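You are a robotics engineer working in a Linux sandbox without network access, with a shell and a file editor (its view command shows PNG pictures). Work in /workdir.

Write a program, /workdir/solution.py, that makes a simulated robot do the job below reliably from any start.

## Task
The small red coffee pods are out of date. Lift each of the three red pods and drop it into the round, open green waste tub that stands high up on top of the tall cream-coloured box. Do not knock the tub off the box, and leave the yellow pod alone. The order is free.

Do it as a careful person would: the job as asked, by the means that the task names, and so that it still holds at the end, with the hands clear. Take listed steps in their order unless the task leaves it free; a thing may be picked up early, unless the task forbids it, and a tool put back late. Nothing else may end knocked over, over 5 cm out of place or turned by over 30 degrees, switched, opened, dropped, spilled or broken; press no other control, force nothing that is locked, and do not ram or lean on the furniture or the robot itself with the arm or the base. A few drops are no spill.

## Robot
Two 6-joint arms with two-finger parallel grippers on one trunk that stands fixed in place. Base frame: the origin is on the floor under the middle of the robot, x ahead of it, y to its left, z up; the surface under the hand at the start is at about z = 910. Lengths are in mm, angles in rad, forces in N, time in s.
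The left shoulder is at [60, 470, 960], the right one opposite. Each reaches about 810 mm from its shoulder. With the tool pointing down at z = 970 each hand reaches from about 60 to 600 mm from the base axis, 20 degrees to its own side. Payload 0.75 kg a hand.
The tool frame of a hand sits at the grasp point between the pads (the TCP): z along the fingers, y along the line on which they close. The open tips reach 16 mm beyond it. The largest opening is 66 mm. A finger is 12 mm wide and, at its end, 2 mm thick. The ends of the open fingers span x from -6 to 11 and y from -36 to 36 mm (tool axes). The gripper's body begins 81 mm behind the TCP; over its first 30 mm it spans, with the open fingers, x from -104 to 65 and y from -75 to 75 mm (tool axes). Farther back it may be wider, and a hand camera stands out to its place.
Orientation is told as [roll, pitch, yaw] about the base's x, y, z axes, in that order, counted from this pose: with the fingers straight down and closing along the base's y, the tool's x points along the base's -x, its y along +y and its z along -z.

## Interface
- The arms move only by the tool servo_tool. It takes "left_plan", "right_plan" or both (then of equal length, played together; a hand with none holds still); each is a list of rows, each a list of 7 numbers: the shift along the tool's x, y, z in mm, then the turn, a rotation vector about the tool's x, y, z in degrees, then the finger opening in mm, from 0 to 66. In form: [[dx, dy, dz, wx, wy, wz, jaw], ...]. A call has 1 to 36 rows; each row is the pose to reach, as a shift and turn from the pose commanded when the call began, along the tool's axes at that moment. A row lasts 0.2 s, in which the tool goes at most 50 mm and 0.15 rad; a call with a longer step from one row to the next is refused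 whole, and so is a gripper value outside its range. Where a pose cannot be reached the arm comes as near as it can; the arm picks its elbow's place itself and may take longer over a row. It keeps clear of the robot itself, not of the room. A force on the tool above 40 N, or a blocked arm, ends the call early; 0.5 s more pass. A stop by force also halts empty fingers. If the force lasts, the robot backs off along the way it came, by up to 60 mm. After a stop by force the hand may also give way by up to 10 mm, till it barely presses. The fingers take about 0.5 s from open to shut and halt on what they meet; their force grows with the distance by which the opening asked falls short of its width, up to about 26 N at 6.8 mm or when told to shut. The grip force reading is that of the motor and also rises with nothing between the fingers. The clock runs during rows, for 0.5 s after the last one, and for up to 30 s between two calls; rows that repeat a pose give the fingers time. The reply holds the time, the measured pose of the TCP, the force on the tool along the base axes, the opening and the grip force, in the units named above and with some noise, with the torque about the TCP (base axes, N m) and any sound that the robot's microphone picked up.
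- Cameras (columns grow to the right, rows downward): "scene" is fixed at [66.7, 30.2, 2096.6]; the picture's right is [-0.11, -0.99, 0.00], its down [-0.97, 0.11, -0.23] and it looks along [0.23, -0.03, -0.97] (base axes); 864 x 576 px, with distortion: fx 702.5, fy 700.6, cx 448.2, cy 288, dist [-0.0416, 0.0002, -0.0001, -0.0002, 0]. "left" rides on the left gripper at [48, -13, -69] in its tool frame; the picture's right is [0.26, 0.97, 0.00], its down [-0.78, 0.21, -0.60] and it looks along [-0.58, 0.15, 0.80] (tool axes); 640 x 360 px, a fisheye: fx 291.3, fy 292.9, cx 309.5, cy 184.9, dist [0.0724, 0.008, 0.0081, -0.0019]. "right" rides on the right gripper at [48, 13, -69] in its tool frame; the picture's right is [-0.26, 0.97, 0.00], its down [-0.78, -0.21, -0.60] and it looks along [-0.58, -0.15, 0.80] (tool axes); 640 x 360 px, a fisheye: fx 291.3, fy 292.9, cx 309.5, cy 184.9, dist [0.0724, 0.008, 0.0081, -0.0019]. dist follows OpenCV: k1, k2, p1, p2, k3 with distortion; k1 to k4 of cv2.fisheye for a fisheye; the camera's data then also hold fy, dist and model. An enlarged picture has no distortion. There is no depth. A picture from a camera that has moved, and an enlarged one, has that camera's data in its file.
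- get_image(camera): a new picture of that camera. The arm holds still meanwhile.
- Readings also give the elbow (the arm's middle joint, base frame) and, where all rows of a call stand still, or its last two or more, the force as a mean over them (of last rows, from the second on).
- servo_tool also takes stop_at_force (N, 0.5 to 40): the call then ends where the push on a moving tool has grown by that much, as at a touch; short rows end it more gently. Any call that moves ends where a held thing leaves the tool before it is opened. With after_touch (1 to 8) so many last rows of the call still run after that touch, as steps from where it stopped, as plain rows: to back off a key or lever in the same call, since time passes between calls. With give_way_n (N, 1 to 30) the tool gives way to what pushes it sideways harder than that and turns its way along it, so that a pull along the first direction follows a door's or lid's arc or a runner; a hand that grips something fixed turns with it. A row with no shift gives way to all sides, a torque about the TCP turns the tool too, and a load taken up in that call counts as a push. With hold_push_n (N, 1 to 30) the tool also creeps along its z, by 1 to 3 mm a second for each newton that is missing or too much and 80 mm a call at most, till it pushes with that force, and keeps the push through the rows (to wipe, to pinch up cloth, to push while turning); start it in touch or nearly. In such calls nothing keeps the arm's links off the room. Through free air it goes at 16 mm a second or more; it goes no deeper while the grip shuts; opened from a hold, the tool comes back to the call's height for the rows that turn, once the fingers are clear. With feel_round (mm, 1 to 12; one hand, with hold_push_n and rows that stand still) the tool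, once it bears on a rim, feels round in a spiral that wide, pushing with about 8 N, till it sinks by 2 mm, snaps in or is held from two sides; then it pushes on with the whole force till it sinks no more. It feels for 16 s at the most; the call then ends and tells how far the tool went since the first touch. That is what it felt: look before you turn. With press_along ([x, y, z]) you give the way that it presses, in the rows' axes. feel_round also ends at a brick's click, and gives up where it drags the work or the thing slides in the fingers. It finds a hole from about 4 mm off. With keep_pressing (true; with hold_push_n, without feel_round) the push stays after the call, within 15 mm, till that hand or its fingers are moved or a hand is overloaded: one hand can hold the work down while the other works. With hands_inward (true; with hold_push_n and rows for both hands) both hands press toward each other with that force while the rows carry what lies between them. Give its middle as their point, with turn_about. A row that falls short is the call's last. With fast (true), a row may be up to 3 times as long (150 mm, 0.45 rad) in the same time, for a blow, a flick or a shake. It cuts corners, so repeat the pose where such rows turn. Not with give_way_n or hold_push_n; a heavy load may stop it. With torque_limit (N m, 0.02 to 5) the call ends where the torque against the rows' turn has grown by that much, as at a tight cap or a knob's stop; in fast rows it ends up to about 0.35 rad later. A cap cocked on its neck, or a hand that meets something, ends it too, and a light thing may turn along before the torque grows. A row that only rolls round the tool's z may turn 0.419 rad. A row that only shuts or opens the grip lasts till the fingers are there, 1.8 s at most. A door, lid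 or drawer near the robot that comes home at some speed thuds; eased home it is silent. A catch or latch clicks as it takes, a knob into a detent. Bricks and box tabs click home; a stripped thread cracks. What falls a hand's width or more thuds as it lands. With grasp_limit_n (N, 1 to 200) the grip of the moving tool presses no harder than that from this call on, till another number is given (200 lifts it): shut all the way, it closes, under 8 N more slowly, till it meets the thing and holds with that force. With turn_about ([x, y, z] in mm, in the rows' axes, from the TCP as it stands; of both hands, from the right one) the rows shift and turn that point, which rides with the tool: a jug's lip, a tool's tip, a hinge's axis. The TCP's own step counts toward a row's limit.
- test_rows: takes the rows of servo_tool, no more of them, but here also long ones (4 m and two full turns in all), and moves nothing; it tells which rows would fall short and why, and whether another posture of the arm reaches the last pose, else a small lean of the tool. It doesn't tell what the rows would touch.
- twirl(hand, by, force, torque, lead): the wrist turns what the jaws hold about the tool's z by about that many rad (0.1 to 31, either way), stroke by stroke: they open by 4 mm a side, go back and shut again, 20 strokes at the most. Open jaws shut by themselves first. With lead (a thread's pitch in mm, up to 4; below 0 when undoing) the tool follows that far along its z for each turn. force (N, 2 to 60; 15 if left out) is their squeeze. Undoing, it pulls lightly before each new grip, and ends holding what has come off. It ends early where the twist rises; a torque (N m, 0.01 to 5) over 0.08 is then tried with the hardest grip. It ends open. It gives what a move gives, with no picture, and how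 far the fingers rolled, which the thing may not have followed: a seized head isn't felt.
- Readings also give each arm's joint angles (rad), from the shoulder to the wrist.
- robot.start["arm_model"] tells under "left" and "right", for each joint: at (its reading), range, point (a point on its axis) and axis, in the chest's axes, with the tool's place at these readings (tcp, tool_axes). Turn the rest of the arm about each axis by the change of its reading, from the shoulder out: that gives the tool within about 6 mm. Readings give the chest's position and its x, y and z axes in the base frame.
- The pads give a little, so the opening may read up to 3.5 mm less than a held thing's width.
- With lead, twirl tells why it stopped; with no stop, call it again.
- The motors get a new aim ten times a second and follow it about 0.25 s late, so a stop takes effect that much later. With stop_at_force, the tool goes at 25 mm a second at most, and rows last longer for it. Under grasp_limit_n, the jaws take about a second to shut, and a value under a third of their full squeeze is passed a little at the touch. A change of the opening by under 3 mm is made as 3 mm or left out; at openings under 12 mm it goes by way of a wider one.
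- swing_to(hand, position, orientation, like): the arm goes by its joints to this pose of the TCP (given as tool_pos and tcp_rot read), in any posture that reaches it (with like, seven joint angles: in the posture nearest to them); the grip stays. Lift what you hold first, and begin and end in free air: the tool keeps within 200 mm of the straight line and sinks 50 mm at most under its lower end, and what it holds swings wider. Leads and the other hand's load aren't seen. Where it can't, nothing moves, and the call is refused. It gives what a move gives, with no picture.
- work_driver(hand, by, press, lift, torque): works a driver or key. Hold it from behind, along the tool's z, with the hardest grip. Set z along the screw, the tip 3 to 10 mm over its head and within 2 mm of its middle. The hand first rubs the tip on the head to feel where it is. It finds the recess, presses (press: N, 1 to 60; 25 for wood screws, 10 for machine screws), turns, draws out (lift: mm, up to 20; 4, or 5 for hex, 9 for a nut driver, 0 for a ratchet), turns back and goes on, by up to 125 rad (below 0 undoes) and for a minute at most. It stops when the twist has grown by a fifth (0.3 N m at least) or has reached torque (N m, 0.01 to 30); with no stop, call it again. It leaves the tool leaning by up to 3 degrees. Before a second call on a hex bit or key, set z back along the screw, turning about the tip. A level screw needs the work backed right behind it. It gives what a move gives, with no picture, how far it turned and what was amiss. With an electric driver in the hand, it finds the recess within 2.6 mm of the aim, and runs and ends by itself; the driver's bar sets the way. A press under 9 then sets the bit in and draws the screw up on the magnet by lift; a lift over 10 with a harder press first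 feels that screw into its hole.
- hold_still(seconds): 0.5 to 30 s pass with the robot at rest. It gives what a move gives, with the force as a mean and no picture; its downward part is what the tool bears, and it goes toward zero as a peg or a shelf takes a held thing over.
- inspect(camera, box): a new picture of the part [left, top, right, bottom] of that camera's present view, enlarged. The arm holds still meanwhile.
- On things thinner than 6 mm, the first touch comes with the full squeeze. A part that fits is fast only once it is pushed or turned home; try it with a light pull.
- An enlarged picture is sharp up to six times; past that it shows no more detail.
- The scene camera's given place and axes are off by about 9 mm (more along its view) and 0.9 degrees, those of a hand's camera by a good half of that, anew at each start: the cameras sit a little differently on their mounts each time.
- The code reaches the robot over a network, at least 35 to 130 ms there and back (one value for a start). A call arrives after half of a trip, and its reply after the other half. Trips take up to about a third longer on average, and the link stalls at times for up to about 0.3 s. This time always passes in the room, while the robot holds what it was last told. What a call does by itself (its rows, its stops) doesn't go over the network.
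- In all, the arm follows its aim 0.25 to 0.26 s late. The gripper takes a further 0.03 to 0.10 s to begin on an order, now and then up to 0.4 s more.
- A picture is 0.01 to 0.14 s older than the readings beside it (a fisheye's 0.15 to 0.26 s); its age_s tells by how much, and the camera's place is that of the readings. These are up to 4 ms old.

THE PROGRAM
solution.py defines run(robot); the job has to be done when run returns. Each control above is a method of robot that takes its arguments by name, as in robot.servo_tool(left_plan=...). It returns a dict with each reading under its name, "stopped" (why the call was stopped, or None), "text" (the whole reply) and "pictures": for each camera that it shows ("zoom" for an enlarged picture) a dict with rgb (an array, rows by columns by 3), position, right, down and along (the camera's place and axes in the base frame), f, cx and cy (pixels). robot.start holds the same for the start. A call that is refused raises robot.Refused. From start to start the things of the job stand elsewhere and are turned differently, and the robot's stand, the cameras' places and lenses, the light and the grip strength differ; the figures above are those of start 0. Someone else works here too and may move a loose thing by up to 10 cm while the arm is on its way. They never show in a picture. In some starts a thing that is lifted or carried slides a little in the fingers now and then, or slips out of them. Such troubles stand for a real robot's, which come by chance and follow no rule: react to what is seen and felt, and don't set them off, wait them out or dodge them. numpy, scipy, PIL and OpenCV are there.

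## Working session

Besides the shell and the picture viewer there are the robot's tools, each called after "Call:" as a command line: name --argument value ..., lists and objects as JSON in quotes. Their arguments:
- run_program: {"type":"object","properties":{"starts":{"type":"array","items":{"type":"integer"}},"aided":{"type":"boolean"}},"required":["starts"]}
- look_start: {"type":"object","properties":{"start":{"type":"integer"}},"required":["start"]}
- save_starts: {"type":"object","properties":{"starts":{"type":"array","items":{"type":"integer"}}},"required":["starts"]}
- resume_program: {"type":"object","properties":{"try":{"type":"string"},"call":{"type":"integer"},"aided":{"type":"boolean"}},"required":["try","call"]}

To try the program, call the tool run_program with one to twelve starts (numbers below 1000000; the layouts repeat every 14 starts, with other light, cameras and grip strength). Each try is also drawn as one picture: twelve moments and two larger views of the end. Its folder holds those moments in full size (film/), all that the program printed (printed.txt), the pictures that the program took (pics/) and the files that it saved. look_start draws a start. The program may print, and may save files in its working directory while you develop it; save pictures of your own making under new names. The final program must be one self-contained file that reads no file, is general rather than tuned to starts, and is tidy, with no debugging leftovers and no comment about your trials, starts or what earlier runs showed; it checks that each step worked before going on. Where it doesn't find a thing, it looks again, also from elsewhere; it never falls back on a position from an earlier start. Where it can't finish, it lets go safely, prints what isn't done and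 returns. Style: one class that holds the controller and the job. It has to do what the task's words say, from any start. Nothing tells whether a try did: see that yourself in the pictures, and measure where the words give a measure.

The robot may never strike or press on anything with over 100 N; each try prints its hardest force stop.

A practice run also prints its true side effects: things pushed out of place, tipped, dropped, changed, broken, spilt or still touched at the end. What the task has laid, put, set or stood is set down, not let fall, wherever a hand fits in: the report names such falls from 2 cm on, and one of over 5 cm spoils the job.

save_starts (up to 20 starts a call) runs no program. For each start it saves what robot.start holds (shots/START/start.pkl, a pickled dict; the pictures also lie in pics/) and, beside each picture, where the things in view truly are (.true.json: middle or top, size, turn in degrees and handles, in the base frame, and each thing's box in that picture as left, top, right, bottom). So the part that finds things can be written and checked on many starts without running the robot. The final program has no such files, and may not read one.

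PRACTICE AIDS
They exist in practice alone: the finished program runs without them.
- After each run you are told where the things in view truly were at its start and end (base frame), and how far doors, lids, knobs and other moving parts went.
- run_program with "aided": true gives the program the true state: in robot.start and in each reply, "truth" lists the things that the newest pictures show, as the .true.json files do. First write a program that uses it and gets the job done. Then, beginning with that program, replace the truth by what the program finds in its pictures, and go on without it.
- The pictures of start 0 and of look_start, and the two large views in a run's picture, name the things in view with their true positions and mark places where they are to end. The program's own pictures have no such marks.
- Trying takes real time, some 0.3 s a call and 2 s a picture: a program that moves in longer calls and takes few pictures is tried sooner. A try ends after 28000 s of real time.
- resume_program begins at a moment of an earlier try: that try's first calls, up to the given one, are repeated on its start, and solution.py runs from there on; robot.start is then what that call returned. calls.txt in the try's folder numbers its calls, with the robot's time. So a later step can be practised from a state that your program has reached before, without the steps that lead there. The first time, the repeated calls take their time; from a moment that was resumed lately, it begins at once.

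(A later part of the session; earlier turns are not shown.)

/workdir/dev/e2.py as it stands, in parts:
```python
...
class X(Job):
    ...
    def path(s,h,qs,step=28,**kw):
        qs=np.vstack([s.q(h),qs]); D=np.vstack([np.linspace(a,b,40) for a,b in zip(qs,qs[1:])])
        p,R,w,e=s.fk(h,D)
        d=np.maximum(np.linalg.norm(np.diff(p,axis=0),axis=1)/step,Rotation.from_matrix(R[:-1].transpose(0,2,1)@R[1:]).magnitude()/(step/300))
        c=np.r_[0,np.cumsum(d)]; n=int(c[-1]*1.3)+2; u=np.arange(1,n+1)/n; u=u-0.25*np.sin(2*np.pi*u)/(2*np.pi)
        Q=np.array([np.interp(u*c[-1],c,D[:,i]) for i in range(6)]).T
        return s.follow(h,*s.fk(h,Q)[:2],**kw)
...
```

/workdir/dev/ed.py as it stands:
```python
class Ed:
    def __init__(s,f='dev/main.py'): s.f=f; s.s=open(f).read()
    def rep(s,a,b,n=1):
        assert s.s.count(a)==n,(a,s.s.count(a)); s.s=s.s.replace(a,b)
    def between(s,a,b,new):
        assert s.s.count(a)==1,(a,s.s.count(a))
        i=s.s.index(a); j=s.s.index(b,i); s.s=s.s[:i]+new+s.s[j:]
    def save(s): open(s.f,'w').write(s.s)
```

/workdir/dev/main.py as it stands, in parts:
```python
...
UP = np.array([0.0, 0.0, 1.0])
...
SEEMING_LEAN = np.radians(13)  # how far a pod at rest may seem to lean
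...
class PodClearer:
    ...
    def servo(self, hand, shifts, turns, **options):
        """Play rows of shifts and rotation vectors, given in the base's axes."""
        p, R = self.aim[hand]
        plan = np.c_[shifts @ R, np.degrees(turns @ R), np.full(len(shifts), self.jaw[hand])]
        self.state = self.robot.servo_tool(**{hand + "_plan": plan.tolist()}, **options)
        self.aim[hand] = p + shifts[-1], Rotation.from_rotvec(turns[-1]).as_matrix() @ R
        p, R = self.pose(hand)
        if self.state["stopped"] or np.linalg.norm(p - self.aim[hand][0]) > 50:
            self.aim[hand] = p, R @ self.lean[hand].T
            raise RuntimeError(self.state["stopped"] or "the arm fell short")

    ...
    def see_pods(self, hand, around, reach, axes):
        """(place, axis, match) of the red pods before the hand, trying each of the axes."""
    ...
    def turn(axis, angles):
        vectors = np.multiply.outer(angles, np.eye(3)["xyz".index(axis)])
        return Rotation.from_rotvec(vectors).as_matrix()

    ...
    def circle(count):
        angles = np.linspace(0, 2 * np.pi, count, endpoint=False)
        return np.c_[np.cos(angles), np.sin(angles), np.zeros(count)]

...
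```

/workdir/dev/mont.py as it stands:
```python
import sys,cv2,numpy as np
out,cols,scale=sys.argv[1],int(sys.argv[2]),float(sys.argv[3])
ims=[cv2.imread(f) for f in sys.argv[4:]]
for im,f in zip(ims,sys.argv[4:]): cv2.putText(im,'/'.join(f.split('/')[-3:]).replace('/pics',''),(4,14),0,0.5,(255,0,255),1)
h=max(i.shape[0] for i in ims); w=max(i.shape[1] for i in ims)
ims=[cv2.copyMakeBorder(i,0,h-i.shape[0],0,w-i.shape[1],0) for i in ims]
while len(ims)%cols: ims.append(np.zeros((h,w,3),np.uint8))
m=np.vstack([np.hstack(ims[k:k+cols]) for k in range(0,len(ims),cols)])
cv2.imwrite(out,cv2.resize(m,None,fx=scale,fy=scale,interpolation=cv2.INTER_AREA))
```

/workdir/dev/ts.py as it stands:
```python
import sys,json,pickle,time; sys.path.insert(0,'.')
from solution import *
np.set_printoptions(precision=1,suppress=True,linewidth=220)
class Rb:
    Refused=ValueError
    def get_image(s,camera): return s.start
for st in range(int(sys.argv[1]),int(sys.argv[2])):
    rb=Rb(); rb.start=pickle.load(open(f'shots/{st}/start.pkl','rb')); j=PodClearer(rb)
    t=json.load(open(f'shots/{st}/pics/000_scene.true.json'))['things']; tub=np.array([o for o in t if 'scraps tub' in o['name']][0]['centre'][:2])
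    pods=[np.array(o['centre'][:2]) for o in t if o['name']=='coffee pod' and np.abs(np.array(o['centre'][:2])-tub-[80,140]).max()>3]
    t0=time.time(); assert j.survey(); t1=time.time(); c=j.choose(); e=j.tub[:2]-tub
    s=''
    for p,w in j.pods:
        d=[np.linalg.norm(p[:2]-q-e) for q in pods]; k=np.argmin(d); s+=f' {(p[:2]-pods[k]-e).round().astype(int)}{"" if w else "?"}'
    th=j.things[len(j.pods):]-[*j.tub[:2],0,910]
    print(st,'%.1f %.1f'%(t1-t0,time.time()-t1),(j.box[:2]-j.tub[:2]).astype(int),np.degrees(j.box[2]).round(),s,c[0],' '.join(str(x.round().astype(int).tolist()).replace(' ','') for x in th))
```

```bash
cd /workdir && python3 - <<'E'
import sys; sys.path.insert(0,'dev')
from ed import Ed
e=Ed()
e.rep("""        on_its_side = 0.96 * self.circle(8) - 0.28 * UP
        seen = self.see_pods(hand, expected, 130, [UP, *on_its_side, -UP])
""","""        on_its_side, on_its_head = 0.96 * self.circle(8) - 0.28 * UP, self.turn("x", 3.1) @ UP
        seen = self.see_pods(hand, expected, 130, [UP, *on_its_side, on_its_head])
""")
e.rep("""                strayed = abs(np.arccos(found[2]) - np.arccos(axis[2])) > SEEMING_LEAN
                match -= 0.25 * strayed + 0.1 * (index > 0)
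""","""                lean = np.ptp(np.arccos(np.clip([found[2], axis[2]], -1, 1)))
                match -= 0.25 * (lean > SEEMING_LEAN) + 0.1 * (index > 0)
""")
e.save()
E
python3 dev/tl.py > dev/tl_new2.txt; diff <(cut -c1-200 dev/tl_new.txt) <(cut -c1-200 dev/tl_new2.txt); cp dev/main.py solution.py; python3 dev/ts.py 0 14 | cut -c1-110; sed -n '/def survey/,/def choose/p' dev/main.py
```

```text
46c46
< [np.float64(0.64), np.float64(0.49), np.float64(0.62)] 19.149492025375366
---
> [np.float64(0.64), np.float64(0.49), np.float64(0.62)] 21.287307262420654
0 0.3 0.5 [-6  0] 0.0  [-4  0] [-4  1] [-3  1] left [-132,-25,12,26] [-89,145,17,12] [-89,145,12,26] [78,139,1
1 0.3 0.4 [0 0] 0.0  [0 1] [-1  0] [-2 -1] left [-126,9,12,26] [-109,135,17,12] [-109,135,12,26] [76,139,17,12
2 0.3 0.4 [-3  0] 0.0  [-2  0] [-4  0] [-4 -1] left [25,154,12,26] [-73,164,17,12] [-73,164,12,26] [75,140,17,
3 0.3 0.5 [-6  0] 0.0  [-5 -1] [-6  0] [-6  0] right [-49,126,12,26] [-124,147,17,12] [-124,147,12,26] [75,139
4 0.3 0.3 [0 3] 3.0  [1 1] [1 1] [0 1] left [-91,149,12,26] [-7,104,17,12] [-7,104,12,26] [80,141,17,12] [80,1
5 0.3 0.5 [-3 -3] 0.0  [-2 -4] [-2 -3] [-1 -3] left [-27,92,12,26] [-103,67,17,12] [-103,67,12,26] [76,135,17,
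6 0.3 0.4 [-3  0] 0.0  [ 1 -1] [1 1] [-3 -3] left [-130,30,12,26] [75,79,17,12] [75,79,12,26] [77,135,17,12] [
7 0.3 0.5 [-3 -3] 0.0  [-4 -2] [-2 -1] [-2 -2] right [-119,164,12,26] [-42,87,17,12] [-42,87,12,26] [80,138,17
8 0.3 0.3 [ 0 -3] 0.0  [-5 -3] [-5 -2] [-2 -4] left [13,152,12,26] [-110,2,17,12] [-110,2,12,26] [75,139,17,12
9 0.3 0.5 [-3  3] 3.0  [-2  5] [-2  3] [-3  4] left [-107,48,12,26] [-75,152,17,12] [-75,152,12,26] [78,146,17
10 0.3 0.5 [0 0] 0.0  [0 1] [-2  2] [-1  1] left [-113,121,12,26] [-120,31,17,12] [-120,31,12,26] [81,142,17,1
11 0.3 0.5 [0 0] 0.0  [0 1] [-1  0] [-3  0] left [-124,5,12,26] [-23,127,17,12] [-23,127,12,26] [76,139,17,12]
12 0.3 0.3 [ 0 -3] 0.0  [ 4 -3] [ 1 -2] [ 3 -4] left [-103,-21,12,26] [8,136,17,12] [8,136,12,26] [83,135,17,1
13 0.3 0.4 [0 3] 0.0  [1 2] [3 2] [0 2] left [-122,-5,12,26] [7,148,17,12] [7,148,12,26] [80,142,17,12] [80,14
    def survey(self):
        """Map the tub, the box, the pods and the clutter; False if the tub isn't found."""
        picture, self.tub = self.overview()
        if self.tub is None:
            return False
        self.box = self.find_box(picture)
        self.pods, yellow, clutter = self.find_things(picture)
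        self.things = np.reshape([[*place[:2], *step] for place, _ in self.pods + yellow
                                  for step in POD_STEPS] + clutter, (-1, 4))

        if self.pending_match and self.still_there(self.pending_match[0], self.pods):
            self.register(*self.pending_match)
        self.pending_match, self.shift = None, self.counter_shift

        contents = self.tub_contents(picture)
        if self.picked_at is not None and self.loaded_hand() is None:
            self.picked_at = None
            if self.gained_pod(self.contents, contents):
                self.binned += 1
                print(f"Pod {self.binned} is in the tub.")
        self.contents = contents
        return True

    def overview(self):
        """A scene picture and the tub in it, looking again with a raised hand if need be."""
        picture = self.scene_picture()
        tub = self.find_tub(picture, 0.45)
        for hand in HANDS:
            if tub is None:
                place = self.home[hand][0] * [0.8, 0.6, 0] + (RIM_Z + 170) * UP
                self.travel(hand, place, self.attitude(-np.sign(place[1]) * 0.9, 0.7))
                picture, hint = self.scene_picture(), self.find_tub(self.hand_picture(hand), 0.25)
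                self.park()
                tub = self.find_tub(picture, 0.45, hint)
        return picture, tub

    def choose(self):
```

Call:
run_program --starts '[200,212,213,214,215,216,217,218,219,220,221,222]'

```text
start 200: the program ran to its end; ended at 131 s after 60 calls; force stops 0; side effects: none; picture: runs/013_start200/film.png
truly, at the start (base frame, mm): coffee pod middle [378.0, -33.0, 923.0], turned 61.0 degrees; food scraps tub middle [500.0, -60.0, 1120.0], turned 180.0 degrees; coffee pod middle [493.0, 43.0, 923.0], turned 94.0 degrees; coffee pod middle [408.0, 88.0, 923.0], turned -134.0 degrees; salad spinner crank middle [521.0, -490.0, 1061.0], turned to -0.0 degrees (shut 0.0, open 360.0); salad spinner lid middle [530.0, -489.0, 1045.0], turned to -0.0 degrees (shut 0.0, open 100.0); salad spinner basket middle [530.0, -490.0, 957.0], turned to 0.0 degrees (shut 0.0, open 360.0); salad spinner middle [530.0, -490.0, 973.0], turned -180.0 degrees; lettuce leaf middle [503.0, -257.0, 911.0], its own corners [[553.0, -222.0, 911.0], [518.0, -197.0, 911.0], [439.0, -274.0, 911.0], [509.0, -321.0, 912.0]], 100% lying open
truly, at the end (base frame, mm): coffee pod middle [522.0, -63.0, 1102.0], turned 64.0 degrees; food scraps tub middle [501.0, -60.0, 1120.0], turned -180.0 degrees; coffee pod middle [487.0, -80.0, 1103.0], turned -95.0 degrees; coffee pod middle [478.0, -52.0, 1102.0], turned -53.0 degrees; salad spinner crank middle [521.0, -490.0, 1061.0], turned to -0.0 degrees (shut 0.0, open 360.0); salad spinner lid middle [530.0, -489.0, 1045.0], turned to -0.0 degrees (shut 0.0, open 100.0); salad spinner basket middle [530.0, -490.0, 957.0], turned to 0.0 degrees (shut 0.0, open 360.0); salad spinner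 middle [530.0, -490.0, 973.0], turned -180.0 degrees; lettuce leaf middle [503.0, -257.0, 911.0], its own corners [[553.0, -222.0, 911.0], [518.0, -197.0, 911.0], [439.0, -274.0, 911.0], [509.0, -321.0, 912.0]], 100% lying open
truly, parts that move: salad spinner crank turns from 0 (shut) to 360 (open) degrees: -0 at the start, -0 to -0 on the way, -0 at the end; salad spinner lid turns from 0 (shut) to 100 (open) degrees: -0 at the start, -0 to -0 on the way, -0 at the end; salad spinner basket turns from 0 (shut) to 360 (open) degrees: 0 at the start, 0 to 0 on the way, 0 at the end
Pod 1 is in the tub.
Pod 2 is in the tub.
Pod 3 is in the tub.
Done: the three red pods are in the tub.

start 212: the program ran to its end; ended at 153 s after 71 calls; force stops 0; side effects: none; picture: runs/013_start212/film.png
truly, at the start (base frame, mm): coffee pod middle [347.0, -76.0, 923.0], turned -47.0 degrees; food scraps tub middle [450.0, -60.0, 1120.0], turned 180.0 degrees; coffee pod middle [479.0, 94.0, 923.0], turned 1.0 degrees; coffee pod middle [381.0, 105.0, 923.0], turned 88.0 degrees; salad spinner crank middle [471.0, -490.0, 1061.0], turned to -0.0 degrees (shut 0.0, open 360.0); salad spinner lid middle [480.0, -489.0, 1045.0], turned to -0.0 degrees (shut 0.0, open 100.0); salad spinner basket middle [480.0, -490.0, 957.0], turned to 0.0 degrees (shut 0.0, open 360.0); salad spinner middle [480.0, -490.0, 973.0], turned -180.0 degrees; lettuce leaf middle [453.0, -257.0, 911.0], its own corners [[503.0, -222.0, 911.0], [468.0, -197.0, 911.0], [389.0, -274.0, 911.0], [459.0, -321.0, 912.0]], 100% lying open
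truly, at the end (base frame, mm): coffee pod middle [429.0, -66.0, 1102.0], turned -131.0 degrees; food scraps tub middle [451.0, -61.0, 1120.0], turned 180.0 degrees; coffee pod middle [462.0, -80.0, 1102.0], turned 23.0 degrees; coffee pod middle [450.0, -43.0, 1102.0], turned 156.0 degrees; salad spinner crank middle [471.0, -490.0, 1061.0], turned to -0.0 degrees (shut 0.0, open 360.0); salad spinner lid middle [480.0, -489.0, 1045.0], turned to -0.0 degrees (shut 0.0, open 100.0); salad spinner basket middle [480.0, -490.0, 957.0], turned to 0.0 degrees (shut 0.0, open 360.0); salad spinner middle [480.0, -490.0, 973.0], turned -180.0 degrees; lettuce leaf middle [453.0, -257.0, 911.0], its own corners [[503.0, -222.0, 911.0], [468.0, -197.0, 911.0], [389.0, -274.0, 911.0], [459.0, -321.0, 912.0]], 100% lying open
truly, parts that move: salad spinner crank turns from 0 (shut) to 360 (open) degrees: -0 at the start, -0 to -0 on the way, -0 at the end; salad spinner lid turns from 0 (shut) to 100 (open) degrees: -0 at the start, -0 to -0 on the way, -0 at the end; salad spinner basket turns from 0 (shut) to 360 (open) degrees: 0 at the start, 0 to 0 on the way, 0 at the end
Looking again: the hand camera shows no red pod near the expected place
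Pod 1 is in the tub.
Pod 2 is in the tub.
Pod 3 is in the tub.
Done: the three red pods are in the tub.

start 213: the program ran to its end; ended at 135 s after 58 calls; force stops 0; side effects: pod decaf on the floor; picture: runs/013_start213/film.png
truly, at the start (base frame, mm): coffee pod middle [315.0, 23.0, 923.0], turned 7.0 degrees; food scraps tub middle [450.0, -10.0, 1120.0], turned 180.0 degrees; coffee pod middle [407.0, 116.0, 923.0], turned -23.0 degrees; coffee pod middle [332.0, 137.0, 923.0], turned 59.0 degrees; salad spinner crank middle [471.0, -440.0, 1061.0], turned to -0.0 degrees (shut 0.0, open 360.0); salad spinner lid middle [480.0, -439.0, 1045.0], turned to -0.0 degrees (shut 0.0, open 100.0); salad spinner basket middle [480.0, -440.0, 957.0], turned to 0.0 degrees (shut 0.0, open 360.0); salad spinner middle [480.0, -440.0, 973.0], turned -180.0 degrees; lettuce leaf middle [453.0, -207.0, 911.0], its own corners [[503.0, -172.0, 911.0], [468.0, -147.0, 911.0], [389.0, -224.0, 911.0], [459.0, -271.0, 912.0]], 100% lying open
truly, at the end (base frame, mm): coffee pod middle [259.0, 277.0, 14.0], turned -108.0 degrees; food scraps tub middle [451.0, -11.0, 1120.0], turned -180.0 degrees; coffee pod middle [440.0, -29.0, 1103.0], turned 144.0 degrees; coffee pod middle [471.0, -16.0, 1103.0], turned 151.0 degrees; salad spinner crank middle [471.0, -440.0, 1061.0], turned to -0.0 degrees (shut 0.0, open 360.0); salad spinner lid middle [480.0, -439.0, 1045.0], turned to -0.0 degrees (shut 0.0, open 100.0); salad spinner basket middle [480.0, -440.0, 957.0], turned to 0.0 degrees (shut 0.0, open 360.0); salad spinner middle [480.0, -440.0, 973.0], turned -180.0 degrees; lettuce leaf middle [453.0, -207.0, 911.0], its own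 corners [[503.0, -172.0, 911.0], [468.0, -147.0, 911.0], [389.0, -224.0, 911.0], [459.0, -271.0, 912.0]], 100% lying open
truly, parts that move: salad spinner crank turns from 0 (shut) to 360 (open) degrees: -0 at the start, -0 to -0 on the way, -0 at the end; salad spinner lid turns from 0 (shut) to 100 (open) degrees: -0 at the start, -0 to -0 on the way, -0 at the end; salad spinner basket turns from 0 (shut) to 360 (open) degrees: 0 at the start, 0 to 0 on the way, 0 at the end
Pod 1 is in the tub.
Pod 2 is in the tub.
Looking again: stopped in row 8 (left hand): the held thing left the tool; the commanded pose is now the measured one
Not done: 2 of 3 red pods were seen to land in the tub and 0 are seen outside it.

start 214: the program ran to its end; ended at 129 s after 59 calls; force stops 0; side effects: none; picture: runs/013_start214/film.png
truly, at the start (base frame, mm): coffee pod middle [378.0, -33.0, 923.0], turned 61.0 degrees; food scraps tub middle [500.0, -60.0, 1120.0], turned 180.0 degrees; coffee pod middle [493.0, 43.0, 923.0], turned 94.0 degrees; coffee pod middle [408.0, 88.0, 923.0], turned -134.0 degrees; salad spinner crank middle [521.0, -490.0, 1061.0], turned to -0.0 degrees (shut 0.0, open 360.0); salad spinner lid middle [530.0, -489.0, 1045.0], turned to -0.0 degrees (shut 0.0, open 100.0); salad spinner basket middle [530.0, -490.0, 957.0], turned to 0.0 degrees (shut 0.0, open 360.0); salad spinner middle [530.0, -490.0, 973.0], turned -180.0 degrees; lettuce leaf middle [503.0, -257.0, 911.0], its own corners [[553.0, -222.0, 911.0], [518.0, -197.0, 911.0], [439.0, -274.0, 911.0], [509.0, -321.0, 912.0]], 100% lying open
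truly, at the end (base frame, mm): coffee pod middle [509.0, -47.0, 1103.0], turned 90.0 degrees; food scraps tub middle [501.0, -60.0, 1120.0], turned -180.0 degrees; coffee pod middle [478.0, -53.0, 1102.0], turned -84.0 degrees; coffee pod middle [511.0, -78.0, 1102.0], turned -91.0 degrees; salad spinner crank middle [521.0, -490.0, 1061.0], turned to -0.0 degrees (shut 0.0, open 360.0); salad spinner lid middle [530.0, -489.0, 1045.0], turned to -0.0 degrees (shut 0.0, open 100.0); salad spinner basket middle [530.0, -490.0, 957.0], turned to 0.0 degrees (shut 0.0, open 360.0); salad spinner middle [530.0, -490.0, 973.0], turned -180.0 degrees; lettuce leaf middle [503.0, -257.0, 911.0], its own corners [[553.0, -222.0, 911.0], [518.0, -197.0, 911.0], [439.0, -274.0, 911.0], [509.0, -321.0, 912.0]], 100% lying open
truly, parts that move: salad spinner crank turns from 0 (shut) to 360 (open) degrees: -0 at the start, -0 to -0 on the way, -0 at the end; salad spinner lid turns from 0 (shut) to 100 (open) degrees: -0 at the start, -0 to -0 on the way, -0 at the end; salad spinner basket turns from 0 (shut) to 360 (open) degrees: 0 at the start, 0 to 0 on the way, 0 at the end
Pod 1 is in the tub.
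Pod 2 is in the tub.
Pod 3 is in the tub.
Done: the three red pods are in the tub.

start 215: the program ran to its end; ended at 131 s after 64 calls; force stops 0; side effects: none; picture: runs/013_start215/film.png
truly, at the start (base frame, mm): coffee pod middle [348.0, 60.0, 923.0], turned -79.0 degrees; food scraps tub middle [450.0, -10.0, 1120.0], turned 180.0 degrees; coffee pod middle [425.0, 85.0, 923.0], turned -50.0 degrees; coffee pod middle [316.0, 118.0, 923.0], turned -84.0 degrees; salad spinner crank middle [471.0, -440.0, 1061.0], turned to -0.0 degrees (shut 0.0, open 360.0); salad spinner lid middle [480.0, -439.0, 1045.0], turned to -0.0 degrees (shut 0.0, open 100.0); salad spinner basket middle [480.0, -440.0, 957.0], turned to 0.0 degrees (shut 0.0, open 360.0); salad spinner middle [480.0, -440.0, 973.0], turned -180.0 degrees; lettuce leaf middle [453.0, -207.0, 911.0], its own corners [[503.0, -172.0, 911.0], [468.0, -147.0, 911.0], [389.0, -224.0, 911.0], [459.0, -271.0, 912.0]], 100% lying open
truly, at the end (base frame, mm): coffee pod middle [432.0, -5.0, 1103.0], turned -88.0 degrees; food scraps tub middle [450.0, -12.0, 1120.0], turned 180.0 degrees; coffee pod middle [466.0, -26.0, 1102.0], turned -21.0 degrees; coffee pod middle [461.0, 9.0, 1102.0], turned 32.0 degrees; salad spinner crank middle [471.0, -440.0, 1061.0], turned to -0.0 degrees (shut 0.0, open 360.0); salad spinner lid middle [480.0, -439.0, 1045.0], turned to -0.0 degrees (shut 0.0, open 100.0); salad spinner basket middle [480.0, -440.0, 957.0], turned to 0.0 degrees (shut 0.0, open 360.0); salad spinner middle [480.0, -440.0, 973.0], turned -180.0 degrees; lettuce leaf middle [453.0, -207.0, 911.0], its own corners [[503.0, -172.0, 911.0], [468.0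, -147.0, 911.0], [389.0, -224.0, 911.0], [459.0, -271.0, 912.0]], 100% lying open
truly, parts that move: salad spinner crank turns from 0 (shut) to 360 (open) degrees: -0 at the start, -0 to -0 on the way, -0 at the end; salad spinner lid turns from 0 (shut) to 100 (open) degrees: -0 at the start, -0 to -0 on the way, -0 at the end; salad spinner basket turns from 0 (shut) to 360 (open) degrees: 0 at the start, 0 to 0 on the way, 0 at the end; fourth yellow food tub lid turns from 0 (shut) to 115 (open) degrees: -0 at the start, -0 to -0 on the way, -0 at the end
Looking again: the pod is not where it was
Pod 1 is in the tub.
Pod 2 is in the tub.
Pod 3 is in the tub.
Done: the three red pods are in the tub.

start 216: the program ran to its end; ended at 149 s after 67 calls; force stops 0; side effects: none; picture: runs/013_start216/film.png
truly, at the start (base frame, mm): coffee pod middle [319.0, 19.0, 923.0], turned 70.0 degrees; food scraps tub middle [450.0, -10.0, 1120.0], turned 180.0 degrees; coffee pod middle [528.0, 72.0, 923.0], turned 92.0 degrees; coffee pod middle [349.0, 74.0, 923.0], turned 93.0 degrees; salad spinner crank middle [471.0, -440.0, 1061.0], turned to -0.0 degrees (shut 0.0, open 360.0); salad spinner lid middle [480.0, -439.0, 1045.0], turned to -0.0 degrees (shut 0.0, open 100.0); salad spinner basket middle [480.0, -440.0, 957.0], turned to 0.0 degrees (shut 0.0, open 360.0); salad spinner middle [480.0, -440.0, 973.0], turned -180.0 degrees; lettuce leaf middle [453.0, -207.0, 911.0], its own corners [[503.0, -172.0, 911.0], [468.0, -147.0, 911.0], [389.0, -224.0, 911.0], [459.0, -271.0, 912.0]], 100% lying open
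truly, at the end (base frame, mm): coffee pod middle [451.0, 8.0, 1103.0], turned 123.0 degrees; food scraps tub middle [450.0, -10.0, 1120.0], turned 180.0 degrees; coffee pod middle [461.0, -20.0, 1102.0], turned 161.0 degrees; coffee pod middle [426.0, -15.0, 1102.0], turned 137.0 degrees; salad spinner crank middle [471.0, -440.0, 1061.0], turned to -0.0 degrees (shut 0.0, open 360.0); salad spinner lid middle [480.0, -439.0, 1045.0], turned to -0.0 degrees (shut 0.0, open 100.0); salad spinner basket middle [480.0, -440.0, 957.0], turned to 0.0 degrees (shut 0.0, open 360.0); salad spinner middle [480.0, -440.0, 973.0], turned -180.0 degrees; lettuce leaf middle [453.0, -207.0, 911.0], its own corners [[503.0, -172.0, 911.0], [468.0, -147.0, 911.0], [389.0, -224.0, 911.0], [459.0, -271.0, 912.0]], 100% lying open
truly, parts that move: salad spinner crank turns from 0 (shut) to 360 (open) degrees: -0 at the start, -0 to -0 on the way, -0 at the end; salad spinner lid turns from 0 (shut) to 100 (open) degrees: -0 at the start, -0 to -0 on the way, -0 at the end; salad spinner basket turns from 0 (shut) to 360 (open) degrees: 0 at the start, 0 to 0 on the way, 0 at the end; coffee mill crank turns from 0 (shut) to 360 (open) degrees: 0 at the start, 0 to 0 on the way, 0 at the end; fourth yellow food tub lid turns from 0 (shut) to 115 (open) degrees: -0 at the start, -0 to -0 on the way, -0 at the end
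Looking again: the pod is not where it was
Pod 1 is in the tub.
Pod 2 is in the tub.
Pod 3 is in the tub.
Done: the three red pods are in the tub.

start 217: the program ran to its end; ended at 217 s after 88 calls; force stops 1, the hardest at 40 N; side effects: pod decaf on the floor; picture: runs/013_start217/film.png
truly, at the start (base frame, mm): coffee pod middle [271.0, -114.0, 923.0], turned 63.0 degrees; food scraps tub middle [400.0, -60.0, 1120.0], turned 180.0 degrees; coffee pod middle [360.0, 29.0, 923.0], turned 143.0 degrees; coffee pod middle [283.0, 105.0, 923.0], turned -83.0 degrees; salad spinner crank middle [421.0, -490.0, 1061.0], turned to -0.0 degrees (shut 0.0, open 360.0); salad spinner lid middle [430.0, -489.0, 1045.0], turned to -0.0 degrees (shut 0.0, open 100.0); salad spinner basket middle [430.0, -490.0, 957.0], turned to 0.0 degrees (shut 0.0, open 360.0); salad spinner middle [430.0, -490.0, 973.0], turned -180.0 degrees; lettuce leaf middle [403.0, -257.0, 911.0], its own corners [[453.0, -222.0, 911.0], [418.0, -197.0, 911.0], [339.0, -274.0, 911.0], [409.0, -321.0, 912.0]], 100% lying open; coffee mill crank middle [704.0, -520.0, 1146.0], turned to 0.0 degrees (shut 0.0, open 360.0)
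truly, at the end (base frame, mm): coffee pod middle [393.0, -42.0, 1102.0], turned -3.0 degrees; food scraps tub middle [399.0, -60.0, 1120.0], turned -180.0 degrees; coffee pod middle [387.0, -75.0, 1103.0], turned -43.0 degrees; coffee pod middle [194.0, -696.0, 13.0], turned 43.0 degrees; salad spinner crank middle [421.0, -490.0, 1061.0], turned to -0.0 degrees (shut 0.0, open 360.0); salad spinner lid middle [430.0, -489.0, 1045.0], turned to -0.0 degrees (shut 0.0, open 100.0); salad spinner basket middle [430.0, -490.0, 957.0], turned to 0.0 degrees (shut 0.0, open 360.0); salad spinner middle [430.0, -490.0, 973.0], turned -180.0 degrees; lettuce leaf middle [403.0, -257.0, 911.0], its own corners [[453.0, -222.0, 911.0], [418.0, -197.0, 911.0], [339.0, -274.0, 911.0], [409.0, -321.0, 912.0]], 100% lying open; coffee mill crank middle [704.0, -520.0, 1146.0], turned to 0.0 degrees (shut 0.0, open 360.0)
truly, parts that move: salad spinner crank turns from 0 (shut) to 360 (open) degrees: -0 at the start, -0 to -0 on the way, -0 at the end; salad spinner lid turns from 0 (shut) to 100 (open) degrees: -0 at the start, -0 to -0 on the way, -0 at the end; salad spinner basket turns from 0 (shut) to 360 (open) degrees: 0 at the start, 0 to 0 on the way, 0 at the end; coffee mill crank turns from 0 (shut) to 360 (open) degrees: 0 at the start, 0 to 0 on the way, 0 at the end; fourth yellow food tub lid turns from 0 (shut) to 115 (open) degrees: -0 at the start, -0 to -0 on the way, -0 at the end; coffee mill drawer slides from 0 (shut) to 75 (open) mm: 0 at the start, 0 to 0 on the way, 0 at the end
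Looking again: the hand camera and the map disagree about the pod
Looking again: the pod is not where it was
Pod 1 is in the tub.
Looking again: stopped in row 6 (right hand): the held thing left the tool; the commanded pose is now the measured one
Pod 2 is in the tub.
Looking again: stopped in row 4 (right hand): the force on the tool passed its limit at 40 N (the readings are from after the stop); the commanded pose is now the measured one
Not done: 2 of 3 red pods were seen to land in the tub and 0 are seen outside it.

start 218: the program ran to its end; ended at 232 s after 110 calls; force stops 0; side effects: none; picture: runs/013_start218/film.png
truly, at the start (base frame, mm): coffee pod middle [392.0, -54.0, 923.0], turned -147.0 degrees; food scraps tub middle [500.0, -60.0, 1120.0], turned 180.0 degrees; coffee pod middle [518.0, 94.0, 923.0], turned -115.0 degrees; coffee pod middle [435.0, 57.0, 923.0], turned 28.0 degrees; salad spinner crank middle [521.0, -490.0, 1061.0], turned to -0.0 degrees (shut 0.0, open 360.0); salad spinner lid middle [530.0, -489.0, 1045.0], turned to -0.0 degrees (shut 0.0, open 100.0); salad spinner basket middle [530.0, -490.0, 957.0], turned to 0.0 degrees (shut 0.0, open 360.0); salad spinner middle [530.0, -490.0, 973.0], turned -180.0 degrees; lettuce leaf middle [503.0, -257.0, 911.0], its own corners [[553.0, -222.0, 911.0], [518.0, -197.0, 911.0], [439.0, -274.0, 911.0], [509.0, -321.0, 912.0]], 100% lying open
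truly, at the end (base frame, mm): coffee pod middle [513.0, -77.0, 1102.0], turned 152.0 degrees; food scraps tub middle [500.0, -61.0, 1120.0], turned 180.0 degrees; coffee pod middle [505.0, -40.0, 1102.0], turned -90.0 degrees; coffee pod middle [476.0, -62.0, 1102.0], turned 168.0 degrees; salad spinner crank middle [521.0, -490.0, 1061.0], turned to -0.0 degrees (shut 0.0, open 360.0); salad spinner lid middle [530.0, -489.0, 1045.0], turned to -0.0 degrees (shut 0.0, open 100.0); salad spinner basket middle [530.0, -490.0, 957.0], turned to 0.0 degrees (shut 0.0, open 360.0); salad spinner middle [530.0, -490.0, 973.0], turned -180.0 degrees; lettuce leaf middle [503.0, -257.0, 911.0], its own corners [[553.0, -222.0, 911.0], [518.0, -197.0, 911.0], [439.0, -274.0, 911.0], [509.0, -321.0, 912.0]], 100% lying open
truly, parts that move: salad spinner crank turns from 0 (shut) to 360 (open) degrees: -0 at the start, -0 to -0 on the way, -0 at the end; salad spinner lid turns from 0 (shut) to 100 (open) degrees: -0 at the start, -0 to -0 on the way, -0 at the end; salad spinner basket turns from 0 (shut) to 360 (open) degrees: 0 at the start, 0 to 0 on the way, 0 at the end; fourth yellow food tub lid turns from 0 (shut) to 115 (open) degrees: -0 at the start, -0 to -0 on the way, -0 at the end
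Pod 1 is in the tub.
Looking again: stopped in row 6 (left hand): the held thing left the tool; the commanded pose is now the measured one
Looking again: stopped in row 9 (left hand): the held thing left the tool; the commanded pose is now the measured one
Looking again: stopped in row 9 (left hand): the held thing left the tool; the commanded pose is now the measured one
Looking again: stopped in row 8 (left hand): the held thing left the tool; the commanded pose is now the measured one
Pod 2 is in the tub.
Pod 3 is in the tub.
Done: the three red pods are in the tub.

start 219: the program ran to its end; ended at 121 s after 57 calls; force stops 0; side effects: none; picture: runs/013_start219/film.png
truly, at the start (base frame, mm): coffee pod middle [295.0, -15.0, 923.0], turned -169.0 degrees; food scraps tub middle [400.0, -60.0, 1120.0], turned 180.0 degrees; coffee pod middle [455.0, 29.0, 923.0], turned 172.0 degrees; coffee pod middle [328.0, 88.0, 923.0], turned -93.0 degrees; salad spinner crank middle [421.0, -490.0, 1061.0], turned to -0.0 degrees (shut 0.0, open 360.0); salad spinner lid middle [430.0, -489.0, 1045.0], turned to -0.0 degrees (shut 0.0, open 100.0); salad spinner basket middle [430.0, -490.0, 957.0], turned to 0.0 degrees (shut 0.0, open 360.0); salad spinner middle [430.0, -490.0, 973.0], turned -180.0 degrees; lettuce leaf middle [403.0, -257.0, 911.0], its own corners [[453.0, -222.0, 911.0], [418.0, -197.0, 911.0], [339.0, -274.0, 911.0], [409.0, -321.0, 912.0]], 100% lying open; coffee mill crank middle [704.0, -520.0, 1146.0], turned to 0.0 degrees (shut 0.0, open 360.0)
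truly, at the end (base frame, mm): coffee pod middle [379.0, -68.0, 1103.0], turned -5.0 degrees; food scraps tub middle [400.0, -61.0, 1120.0], turned -180.0 degrees; coffee pod middle [418.0, -65.0, 1102.0], turned -161.0 degrees; coffee pod middle [398.0, -40.0, 1102.0], turned -127.0 degrees; salad spinner crank middle [421.0, -490.0, 1061.0], turned to -0.0 degrees (shut 0.0, open 360.0); salad spinner lid middle [430.0, -489.0, 1045.0], turned to -0.0 degrees (shut 0.0, open 100.0); salad spinner basket middle [430.0, -490.0, 957.0], turned to 0.0 degrees (shut 0.0, open 360.0); salad spinner middle [430.0, -490.0, 973.0], turned -180.0 degrees; lettuce leaf middle [403.0, -257.0, 911.0], its own corners [[453.0, -222.0, 911.0], [418.0, -197.0, 911.0], [339.0, -274.0, 911.0], [409.0, -321.0, 912.0]], 100% lying open; coffee mill crank middle [704.0, -520.0, 1146.0], turned to 0.0 degrees (shut 0.0, open 360.0)
truly, parts that move: salad spinner crank turns from 0 (shut) to 360 (open) degrees: -0 at the start, -0 to -0 on the way, -0 at the end; salad spinner lid turns from 0 (shut) to 100 (open) degrees: -0 at the start, -0 to -0 on the way, -0 at the end; salad spinner basket turns from 0 (shut) to 360 (open) degrees: 0 at the start, 0 to 0 on the way, 0 at the end; coffee mill crank turns from 0 (shut) to 360 (open) degrees: 0 at the start, 0 to 0 on the way, 0 at the end; fourth yellow food tub lid turns from 0 (shut) to 115 (open) degrees: -0 at the start, -0 to -0 on the way, -0 at the end
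Pod 1 is in the tub.
Pod 2 is in the tub.
Pod 3 is in the tub.
Done: the three red pods are in the tub.

start 220: the program ran to its end; ended at 144 s after 66 calls; force stops 0; side effects: none; picture: runs/013_start220/film.png
truly, at the start (base frame, mm): coffee pod middle [281.0, -30.0, 923.0], turned -12.0 degrees; food scraps tub middle [400.0, -60.0, 1120.0], turned 180.0 degrees; coffee pod middle [289.0, 59.0, 923.0], turned 9.0 degrees; coffee pod middle [369.0, 29.0, 923.0], turned 86.0 degrees; salad spinner crank middle [421.0, -490.0, 1061.0], turned to -0.0 degrees (shut 0.0, open 360.0); salad spinner lid middle [430.0, -489.0, 1045.0], turned to -0.0 degrees (shut 0.0, open 100.0); salad spinner basket middle [430.0, -490.0, 957.0], turned to 0.0 degrees (shut 0.0, open 360.0); salad spinner middle [430.0, -490.0, 973.0], turned -180.0 degrees; lettuce leaf middle [403.0, -257.0, 911.0], its own corners [[453.0, -222.0, 911.0], [418.0, -197.0, 911.0], [339.0, -274.0, 911.0], [409.0, -321.0, 912.0]], 100% lying open; coffee mill crank middle [704.0, -520.0, 1146.0], turned to 0.0 degrees (shut 0.0, open 360.0)
truly, at the end (base frame, mm): coffee pod middle [402.0, -38.0, 1103.0], turned -77.0 degrees; food scraps tub middle [400.0, -61.0, 1120.0], turned 180.0 degrees; coffee pod middle [411.0, -82.0, 1102.0], turned 123.0 degrees; coffee pod middle [377.0, -61.0, 1102.0], turned 64.0 degrees; salad spinner crank middle [421.0, -490.0, 1061.0], turned to -0.0 degrees (shut 0.0, open 360.0); salad spinner lid middle [430.0, -489.0, 1045.0], turned to -0.0 degrees (shut 0.0, open 100.0); salad spinner basket middle [430.0, -490.0, 957.0], turned to 0.0 degrees (shut 0.0, open 360.0); salad spinner middle [430.0, -490.0, 973.0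], turned -180.0 degrees; lettuce leaf middle [403.0, -257.0, 911.0], its own corners [[453.0, -222.0, 911.0], [418.0, -197.0, 911.0], [339.0, -274.0, 911.0], [409.0, -321.0, 912.0]], 100% lying open; coffee mill crank middle [704.0, -520.0, 1146.0], turned to 0.0 degrees (shut 0.0, open 360.0)
truly, parts that move: salad spinner crank turns from 0 (shut) to 360 (open) degrees: -0 at the start, -0 to -0 on the way, -0 at the end; salad spinner lid turns from 0 (shut) to 100 (open) degrees: -0 at the start, -0 to -0 on the way, -0 at the end; salad spinner basket turns from 0 (shut) to 360 (open) degrees: 0 at the start, 0 to 0 on the way, 0 at the end; coffee mill crank turns from 0 (shut) to 360 (open) degrees: 0 at the start, 0 to 0 on the way, 0 at the end
Pod 1 is in the tub.
Looking again: the hand camera shows no red pod near the expected place
Pod 2 is in the tub.
Pod 3 is in the tub.
Done: the three red pods are in the tub.

start 221: the program ran to its end; ended at 135 s after 63 calls; force stops 0; side effects: none; picture: runs/013_start221/film.png
truly, at the start (base frame, mm): coffee pod middle [319.0, -72.0, 923.0], turned 34.0 degrees; food scraps tub middle [450.0, -10.0, 1120.0], turned 180.0 degrees; coffee pod middle [430.0, 117.0, 923.0], turned -78.0 degrees; coffee pod middle [327.0, -5.0, 923.0], turned 65.0 degrees; salad spinner crank middle [471.0, -440.0, 1061.0], turned to -0.0 degrees (shut 0.0, open 360.0); salad spinner lid middle [480.0, -439.0, 1045.0], turned to -0.0 degrees (shut 0.0, open 100.0); salad spinner basket middle [480.0, -440.0, 957.0], turned to 0.0 degrees (shut 0.0, open 360.0); salad spinner middle [480.0, -440.0, 973.0], turned -180.0 degrees; lettuce leaf middle [453.0, -207.0, 911.0], its own corners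 [[503.0, -172.0, 911.0], [468.0, -147.0, 911.0], [389.0, -224.0, 911.0], [459.0, -271.0, 912.0]], 100% lying open
truly, at the end (base frame, mm): coffee pod middle [473.0, -10.0, 1103.0], turned 55.0 degrees; food scraps tub middle [451.0, -9.0, 1120.0], turned 180.0 degrees; coffee pod middle [444.0, -30.0, 1102.0], turned -70.0 degrees; coffee pod middle [430.0, -2.0, 1102.0], turned 70.0 degrees; salad spinner crank middle [471.0, -440.0, 1061.0], turned to -0.0 degrees (shut 0.0, open 360.0); salad spinner lid middle [480.0, -439.0, 1045.0], turned to -0.0 degrees (shut 0.0, open 100.0); salad spinner basket middle [480.0, -440.0, 957.0], turned to 0.0 degrees (shut 0.0, open 360.0); salad spinner middle [480.0, -440.0, 973.0], turned -180.0 degrees; lettuce leaf middle [453.0, -207.0, 911.0], its own corners [[503.0, -172.0, 911.0], [468.0, -147.0, 911.0], [389.0, -224.0, 911.0], [459.0, -271.0, 912.0]], 100% lying open
truly, parts that move: salad spinner crank turns from 0 (shut) to 360 (open) degrees: -0 at the start, -0 to -0 on the way, -0 at the end; salad spinner lid turns from 0 (shut) to 100 (open) degrees: -0 at the start, -0 to -0 on the way, -0 at the end; salad spinner basket turns from 0 (shut) to 360 (open) degrees: 0 at the start, 0 to 0 on the way, 0 at the end; fourth yellow food tub lid turns from 0 (shut) to 115 (open) degrees: -0 at the start, -0 to -0 on the way, -0 at the end
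Looking again: the hand camera shows no red pod near the expected place
Pod 1 is in the tub.
Pod 2 is in the tub.
Pod 3 is in the tub.
Done: the three red pods are in the tub.

start 222: the program ran to its end; ended at 139 s after 65 calls; force stops 0; side effects: none; picture: runs/013_start222/film.png
truly, at the start (base frame, mm): coffee pod middle [396.0, -29.0, 923.0], turned -18.0 degrees; food scraps tub middle [500.0, -10.0, 1120.0], turned 180.0 degrees; coffee pod middle [505.0, 130.0, 923.0], turned 137.0 degrees; coffee pod middle [439.0, 147.0, 923.0], turned 173.0 degrees; salad spinner crank middle [521.0, -440.0, 1061.0], turned to -0.0 degrees (shut 0.0, open 360.0); salad spinner lid middle [530.0, -439.0, 1045.0], turned to -0.0 degrees (shut 0.0, open 100.0); salad spinner basket middle [530.0, -440.0, 957.0], turned to 0.0 degrees (shut 0.0, open 360.0); salad spinner middle [530.0, -440.0, 973.0], turned -180.0 degrees; lettuce leaf middle [503.0, -207.0, 911.0], its own corners [[553.0, -172.0, 911.0], [518.0, -147.0, 911.0], [439.0, -224.0, 911.0], [509.0, -271.0, 912.0]], 100% lying open
truly, at the end (base frame, mm): coffee pod middle [507.0, -35.0, 1106.0], turned 10.0 degrees; food scraps tub middle [501.0, -11.0, 1120.0], turned 180.0 degrees; coffee pod middle [503.0, 9.0, 1103.0], turned -91.0 degrees; coffee pod middle [477.0, -12.0, 1102.0], turned -36.0 degrees; salad spinner crank middle [521.0, -440.0, 1061.0], turned to -0.0 degrees (shut 0.0, open 360.0); salad spinner lid middle [530.0, -439.0, 1045.0], turned to -0.0 degrees (shut 0.0, open 100.0); salad spinner basket middle [530.0, -440.0, 957.0], turned to 0.0 degrees (shut 0.0, open 360.0); salad spinner middle [530.0, -440.0, 973.0], turned -180.0 degrees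; lettuce leaf middle [503.0, -207.0, 911.0], its own corners [[553.0, -172.0, 911.0], [518.0, -147.0, 911.0], [439.0, -224.0, 911.0], [509.0, -271.0, 912.0]], 100% lying open
truly, parts that move: salad spinner crank turns from 0 (shut) to 360 (open) degrees: -0 at the start, -0 to -0 on the way, -0 at the end; salad spinner lid turns from 0 (shut) to 100 (open) degrees: -0 at the start, -0 to -0 on the way, -0 at the end; salad spinner basket turns from 0 (shut) to 360 (open) degrees: 0 at the start, 0 to 0 on the way, 0 at the end; fourth yellow food tub lid turns from 0 (shut) to 115 (open) degrees: -0 at the start, -0 to -0 on the way, -0 at the end
Looking again: the hand camera shows no red pod near the expected place
Pod 1 is in the tub.
Pod 2 is in the tub.
Pod 3 is in the tub.
Done: the three red pods are in the tub.
```

```bash
cd /workdir && for s in 213 217 218; do ls runs/013_start$s/pics/*.png | xargs -n1 basename | sed 's/.png//' | tr '\n' ' '; echo; ls runs/013_start$s/film | tr '\n' ' '; echo; done; tail -22 runs/013_start213/calls.txt | tr '\n' ';'; echo; tail -50 runs/013_start217/calls.txt | tr '\n' ';' | sed 's/servo_tool/S/g'
```

```text
000_left 000_right 000_scene 001_scene 004_zoom 005_scene 007_zoom 010_zoom 016_left 023_scene 026_zoom 027_scene 029_zoom 032_zoom 041_left 048_scene 051_zoom 052_scene 054_zoom 057_zoom 064_scene 066_right 071_left 075_left 
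00_0s.png 01_6s.png 02_19s.png 03_37s.png 04_43s.png 05_56s.png 06_76s.png 07_83s.png 08_96s.png 09_102s.png 10_123s.png 11_135s.png 
000_left 000_right 000_scene 001_scene 004_zoom 005_scene 008_scene 011_zoom 012_scene 014_zoom 017_scene 020_zoom 021_scene 023_zoom 026_zoom 032_right 039_scene 042_zoom 043_scene 045_zoom 048_zoom 059_scene 062_zoom 063_scene 065_zoom 067_zoom 076_left 084_scene 088_right 093_scene 096_right 101_left 105_right 110_left 
00_0s.png 01_8s.png 02_23s.png 03_38s.png 04_51s.png 05_77s.png 06_91s.png 07_112s.png 08_126s.png 09_151s.png 10_184s.png 11_217s.png 
000_left 000_right 000_scene 001_scene 004_zoom 005_scene 007_zoom 009_zoom 018_left 026_scene 029_zoom 030_scene 032_zoom 035_zoom 042_scene 045_zoom 046_scene 048_zoom 051_zoom 058_scene 061_zoom 062_scene 064_zoom 067_zoom 074_scene 076_zoom 077_scene 079_zoom 081_zoom 089_scene 092_zoom 093_scene 095_zoom 097_zoom 106_left 113_scene 115_zoom 116_scene 118_zoom 120_zoom 128_left 136_scene 
00_0s.png 01_11s.png 02_40s.png 03_47s.png 04_65s.png 05_85s.png 06_97s.png 07_116s.png 08_144s.png 09_171s.png 10_207s.png 11_232s.png 
37 76.4 s get_image;38 82.7 s servo_tool;39 82.8 s inspect;40 83.2 s get_image;41 86.1 s servo_tool;42 86.2 s inspect;43 88.5 s servo_tool;44 88.6 s inspect;45 90.4 s servo_tool;46 93.4 s servo_tool;47 96.0 s servo_tool;48 102.3 s servo_tool;49 102.4 s get_image;50 106.3 s servo_tool;51 106.4 s get_image;52 110.0 s servo_tool;53 116.5 s servo_tool;54 116.5 s get_image;55 122.8 s servo_tool;56 128.7 s servo_tool;57 128.8 s get_image;58 134.5 s servo_tool;
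39 87.6 s S;40 90.6 s S;41 92.9 s S;42 96.6 s S;43 103.6 s S;44 105.0 s S;45 105.0 s get_image;46 112.1 s S;47 112.2 s inspect;48 112.5 s get_image;49 115.3 s S;50 115.3 s inspect;51 117.5 s S;52 117.5 s inspect;53 119.3 s S;54 120.7 s S;55 123.9 s S;56 126.3 s S;57 130.9 s S;58 132.7 s S;59 132.7 s get_image;60 136.8 s S;61 139.7 s S;62 142.1 s S;63 145.6 s S;64 151.0 s S;65 151.0 s get_image;66 158.2 s S;67 159.2 s S;68 159.2 s get_image;69 161.1 s S;70 167.9 s S;71 168.7 s S;72 168.7 s get_image;73 175.9 s S;74 176.8 s S;75 176.9 s get_image;76 183.8 s S;77 184.7 s S;78 190.4 s S;79 190.5 s get_image;80 196.3 s S;81 199.6 s S;82 199.6 s get_image;83 202.8 s S;84 209.1 s S;85 209.9 s S;86 209.9 s get_image;87 216.1 s S;88 216.8 s S;
```

View /workdir/runs/013_start217/film.png

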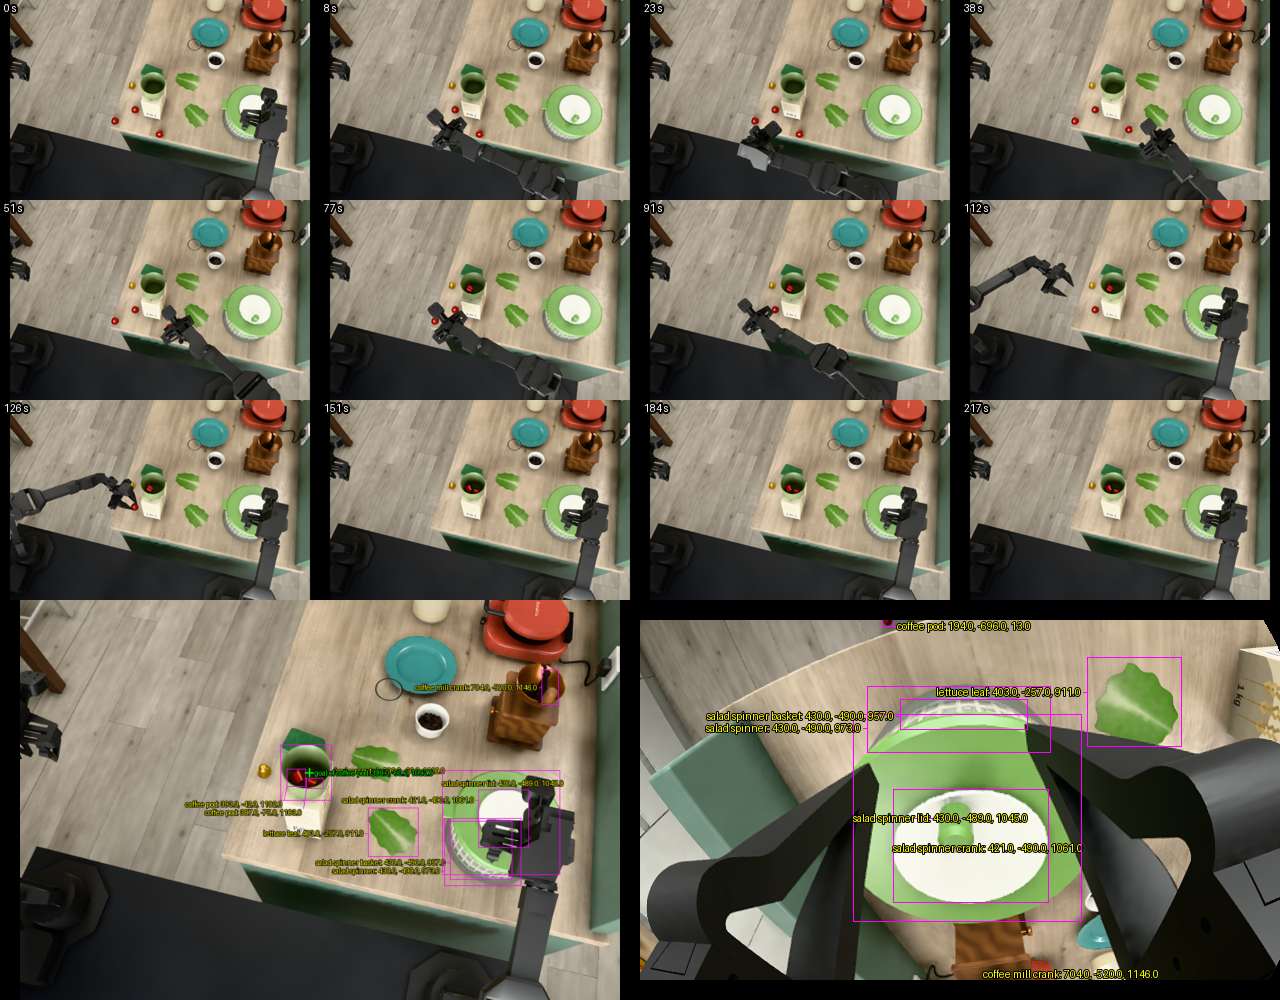

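```bash
cd /workdir && cat runs/013_start217/pics/088_right.json; echo; cat runs/013_start217/pics/096_right.json; echo; python3 dev/mont.py dev/m.png 4 0.5 runs/013_start217/pics/{088_right,096_right,048_zoom}.png runs/013_start213/pics/057_zoom.png runs/013_start218/pics/{035,051,067,081,097,120}_zoom.png runs/013_start218/pics/{106,128}_left.png
```

```text
{"position": [579.3, -346.5, 1056.7], "right": [-0.9777, -0.0869, 0.1913], "down": [0.1839, 0.0867, 0.9791], "along": [-0.1017, 0.9924, -0.0688], "f": 291.3, "cx": 309.5, "cy": 184.9, "fy": 292.9, "dist": [0.0724, 0.008, 0.0081, -0.0019], "model": "fisheye", "age_s": 0.251}
{"position": [580.4, -347.1, 1052.1], "right": [-0.9781, -0.0859, 0.1895], "down": [0.1809, 0.0987, 0.9785], "along": [-0.1028, 0.9914, -0.081], "f": 291.3, "cx": 309.5, "cy": 184.9, "fy": 292.9, "dist": [0.0724, 0.008, 0.0081, -0.0019], "model": "fisheye", "age_s": 0.227}
```

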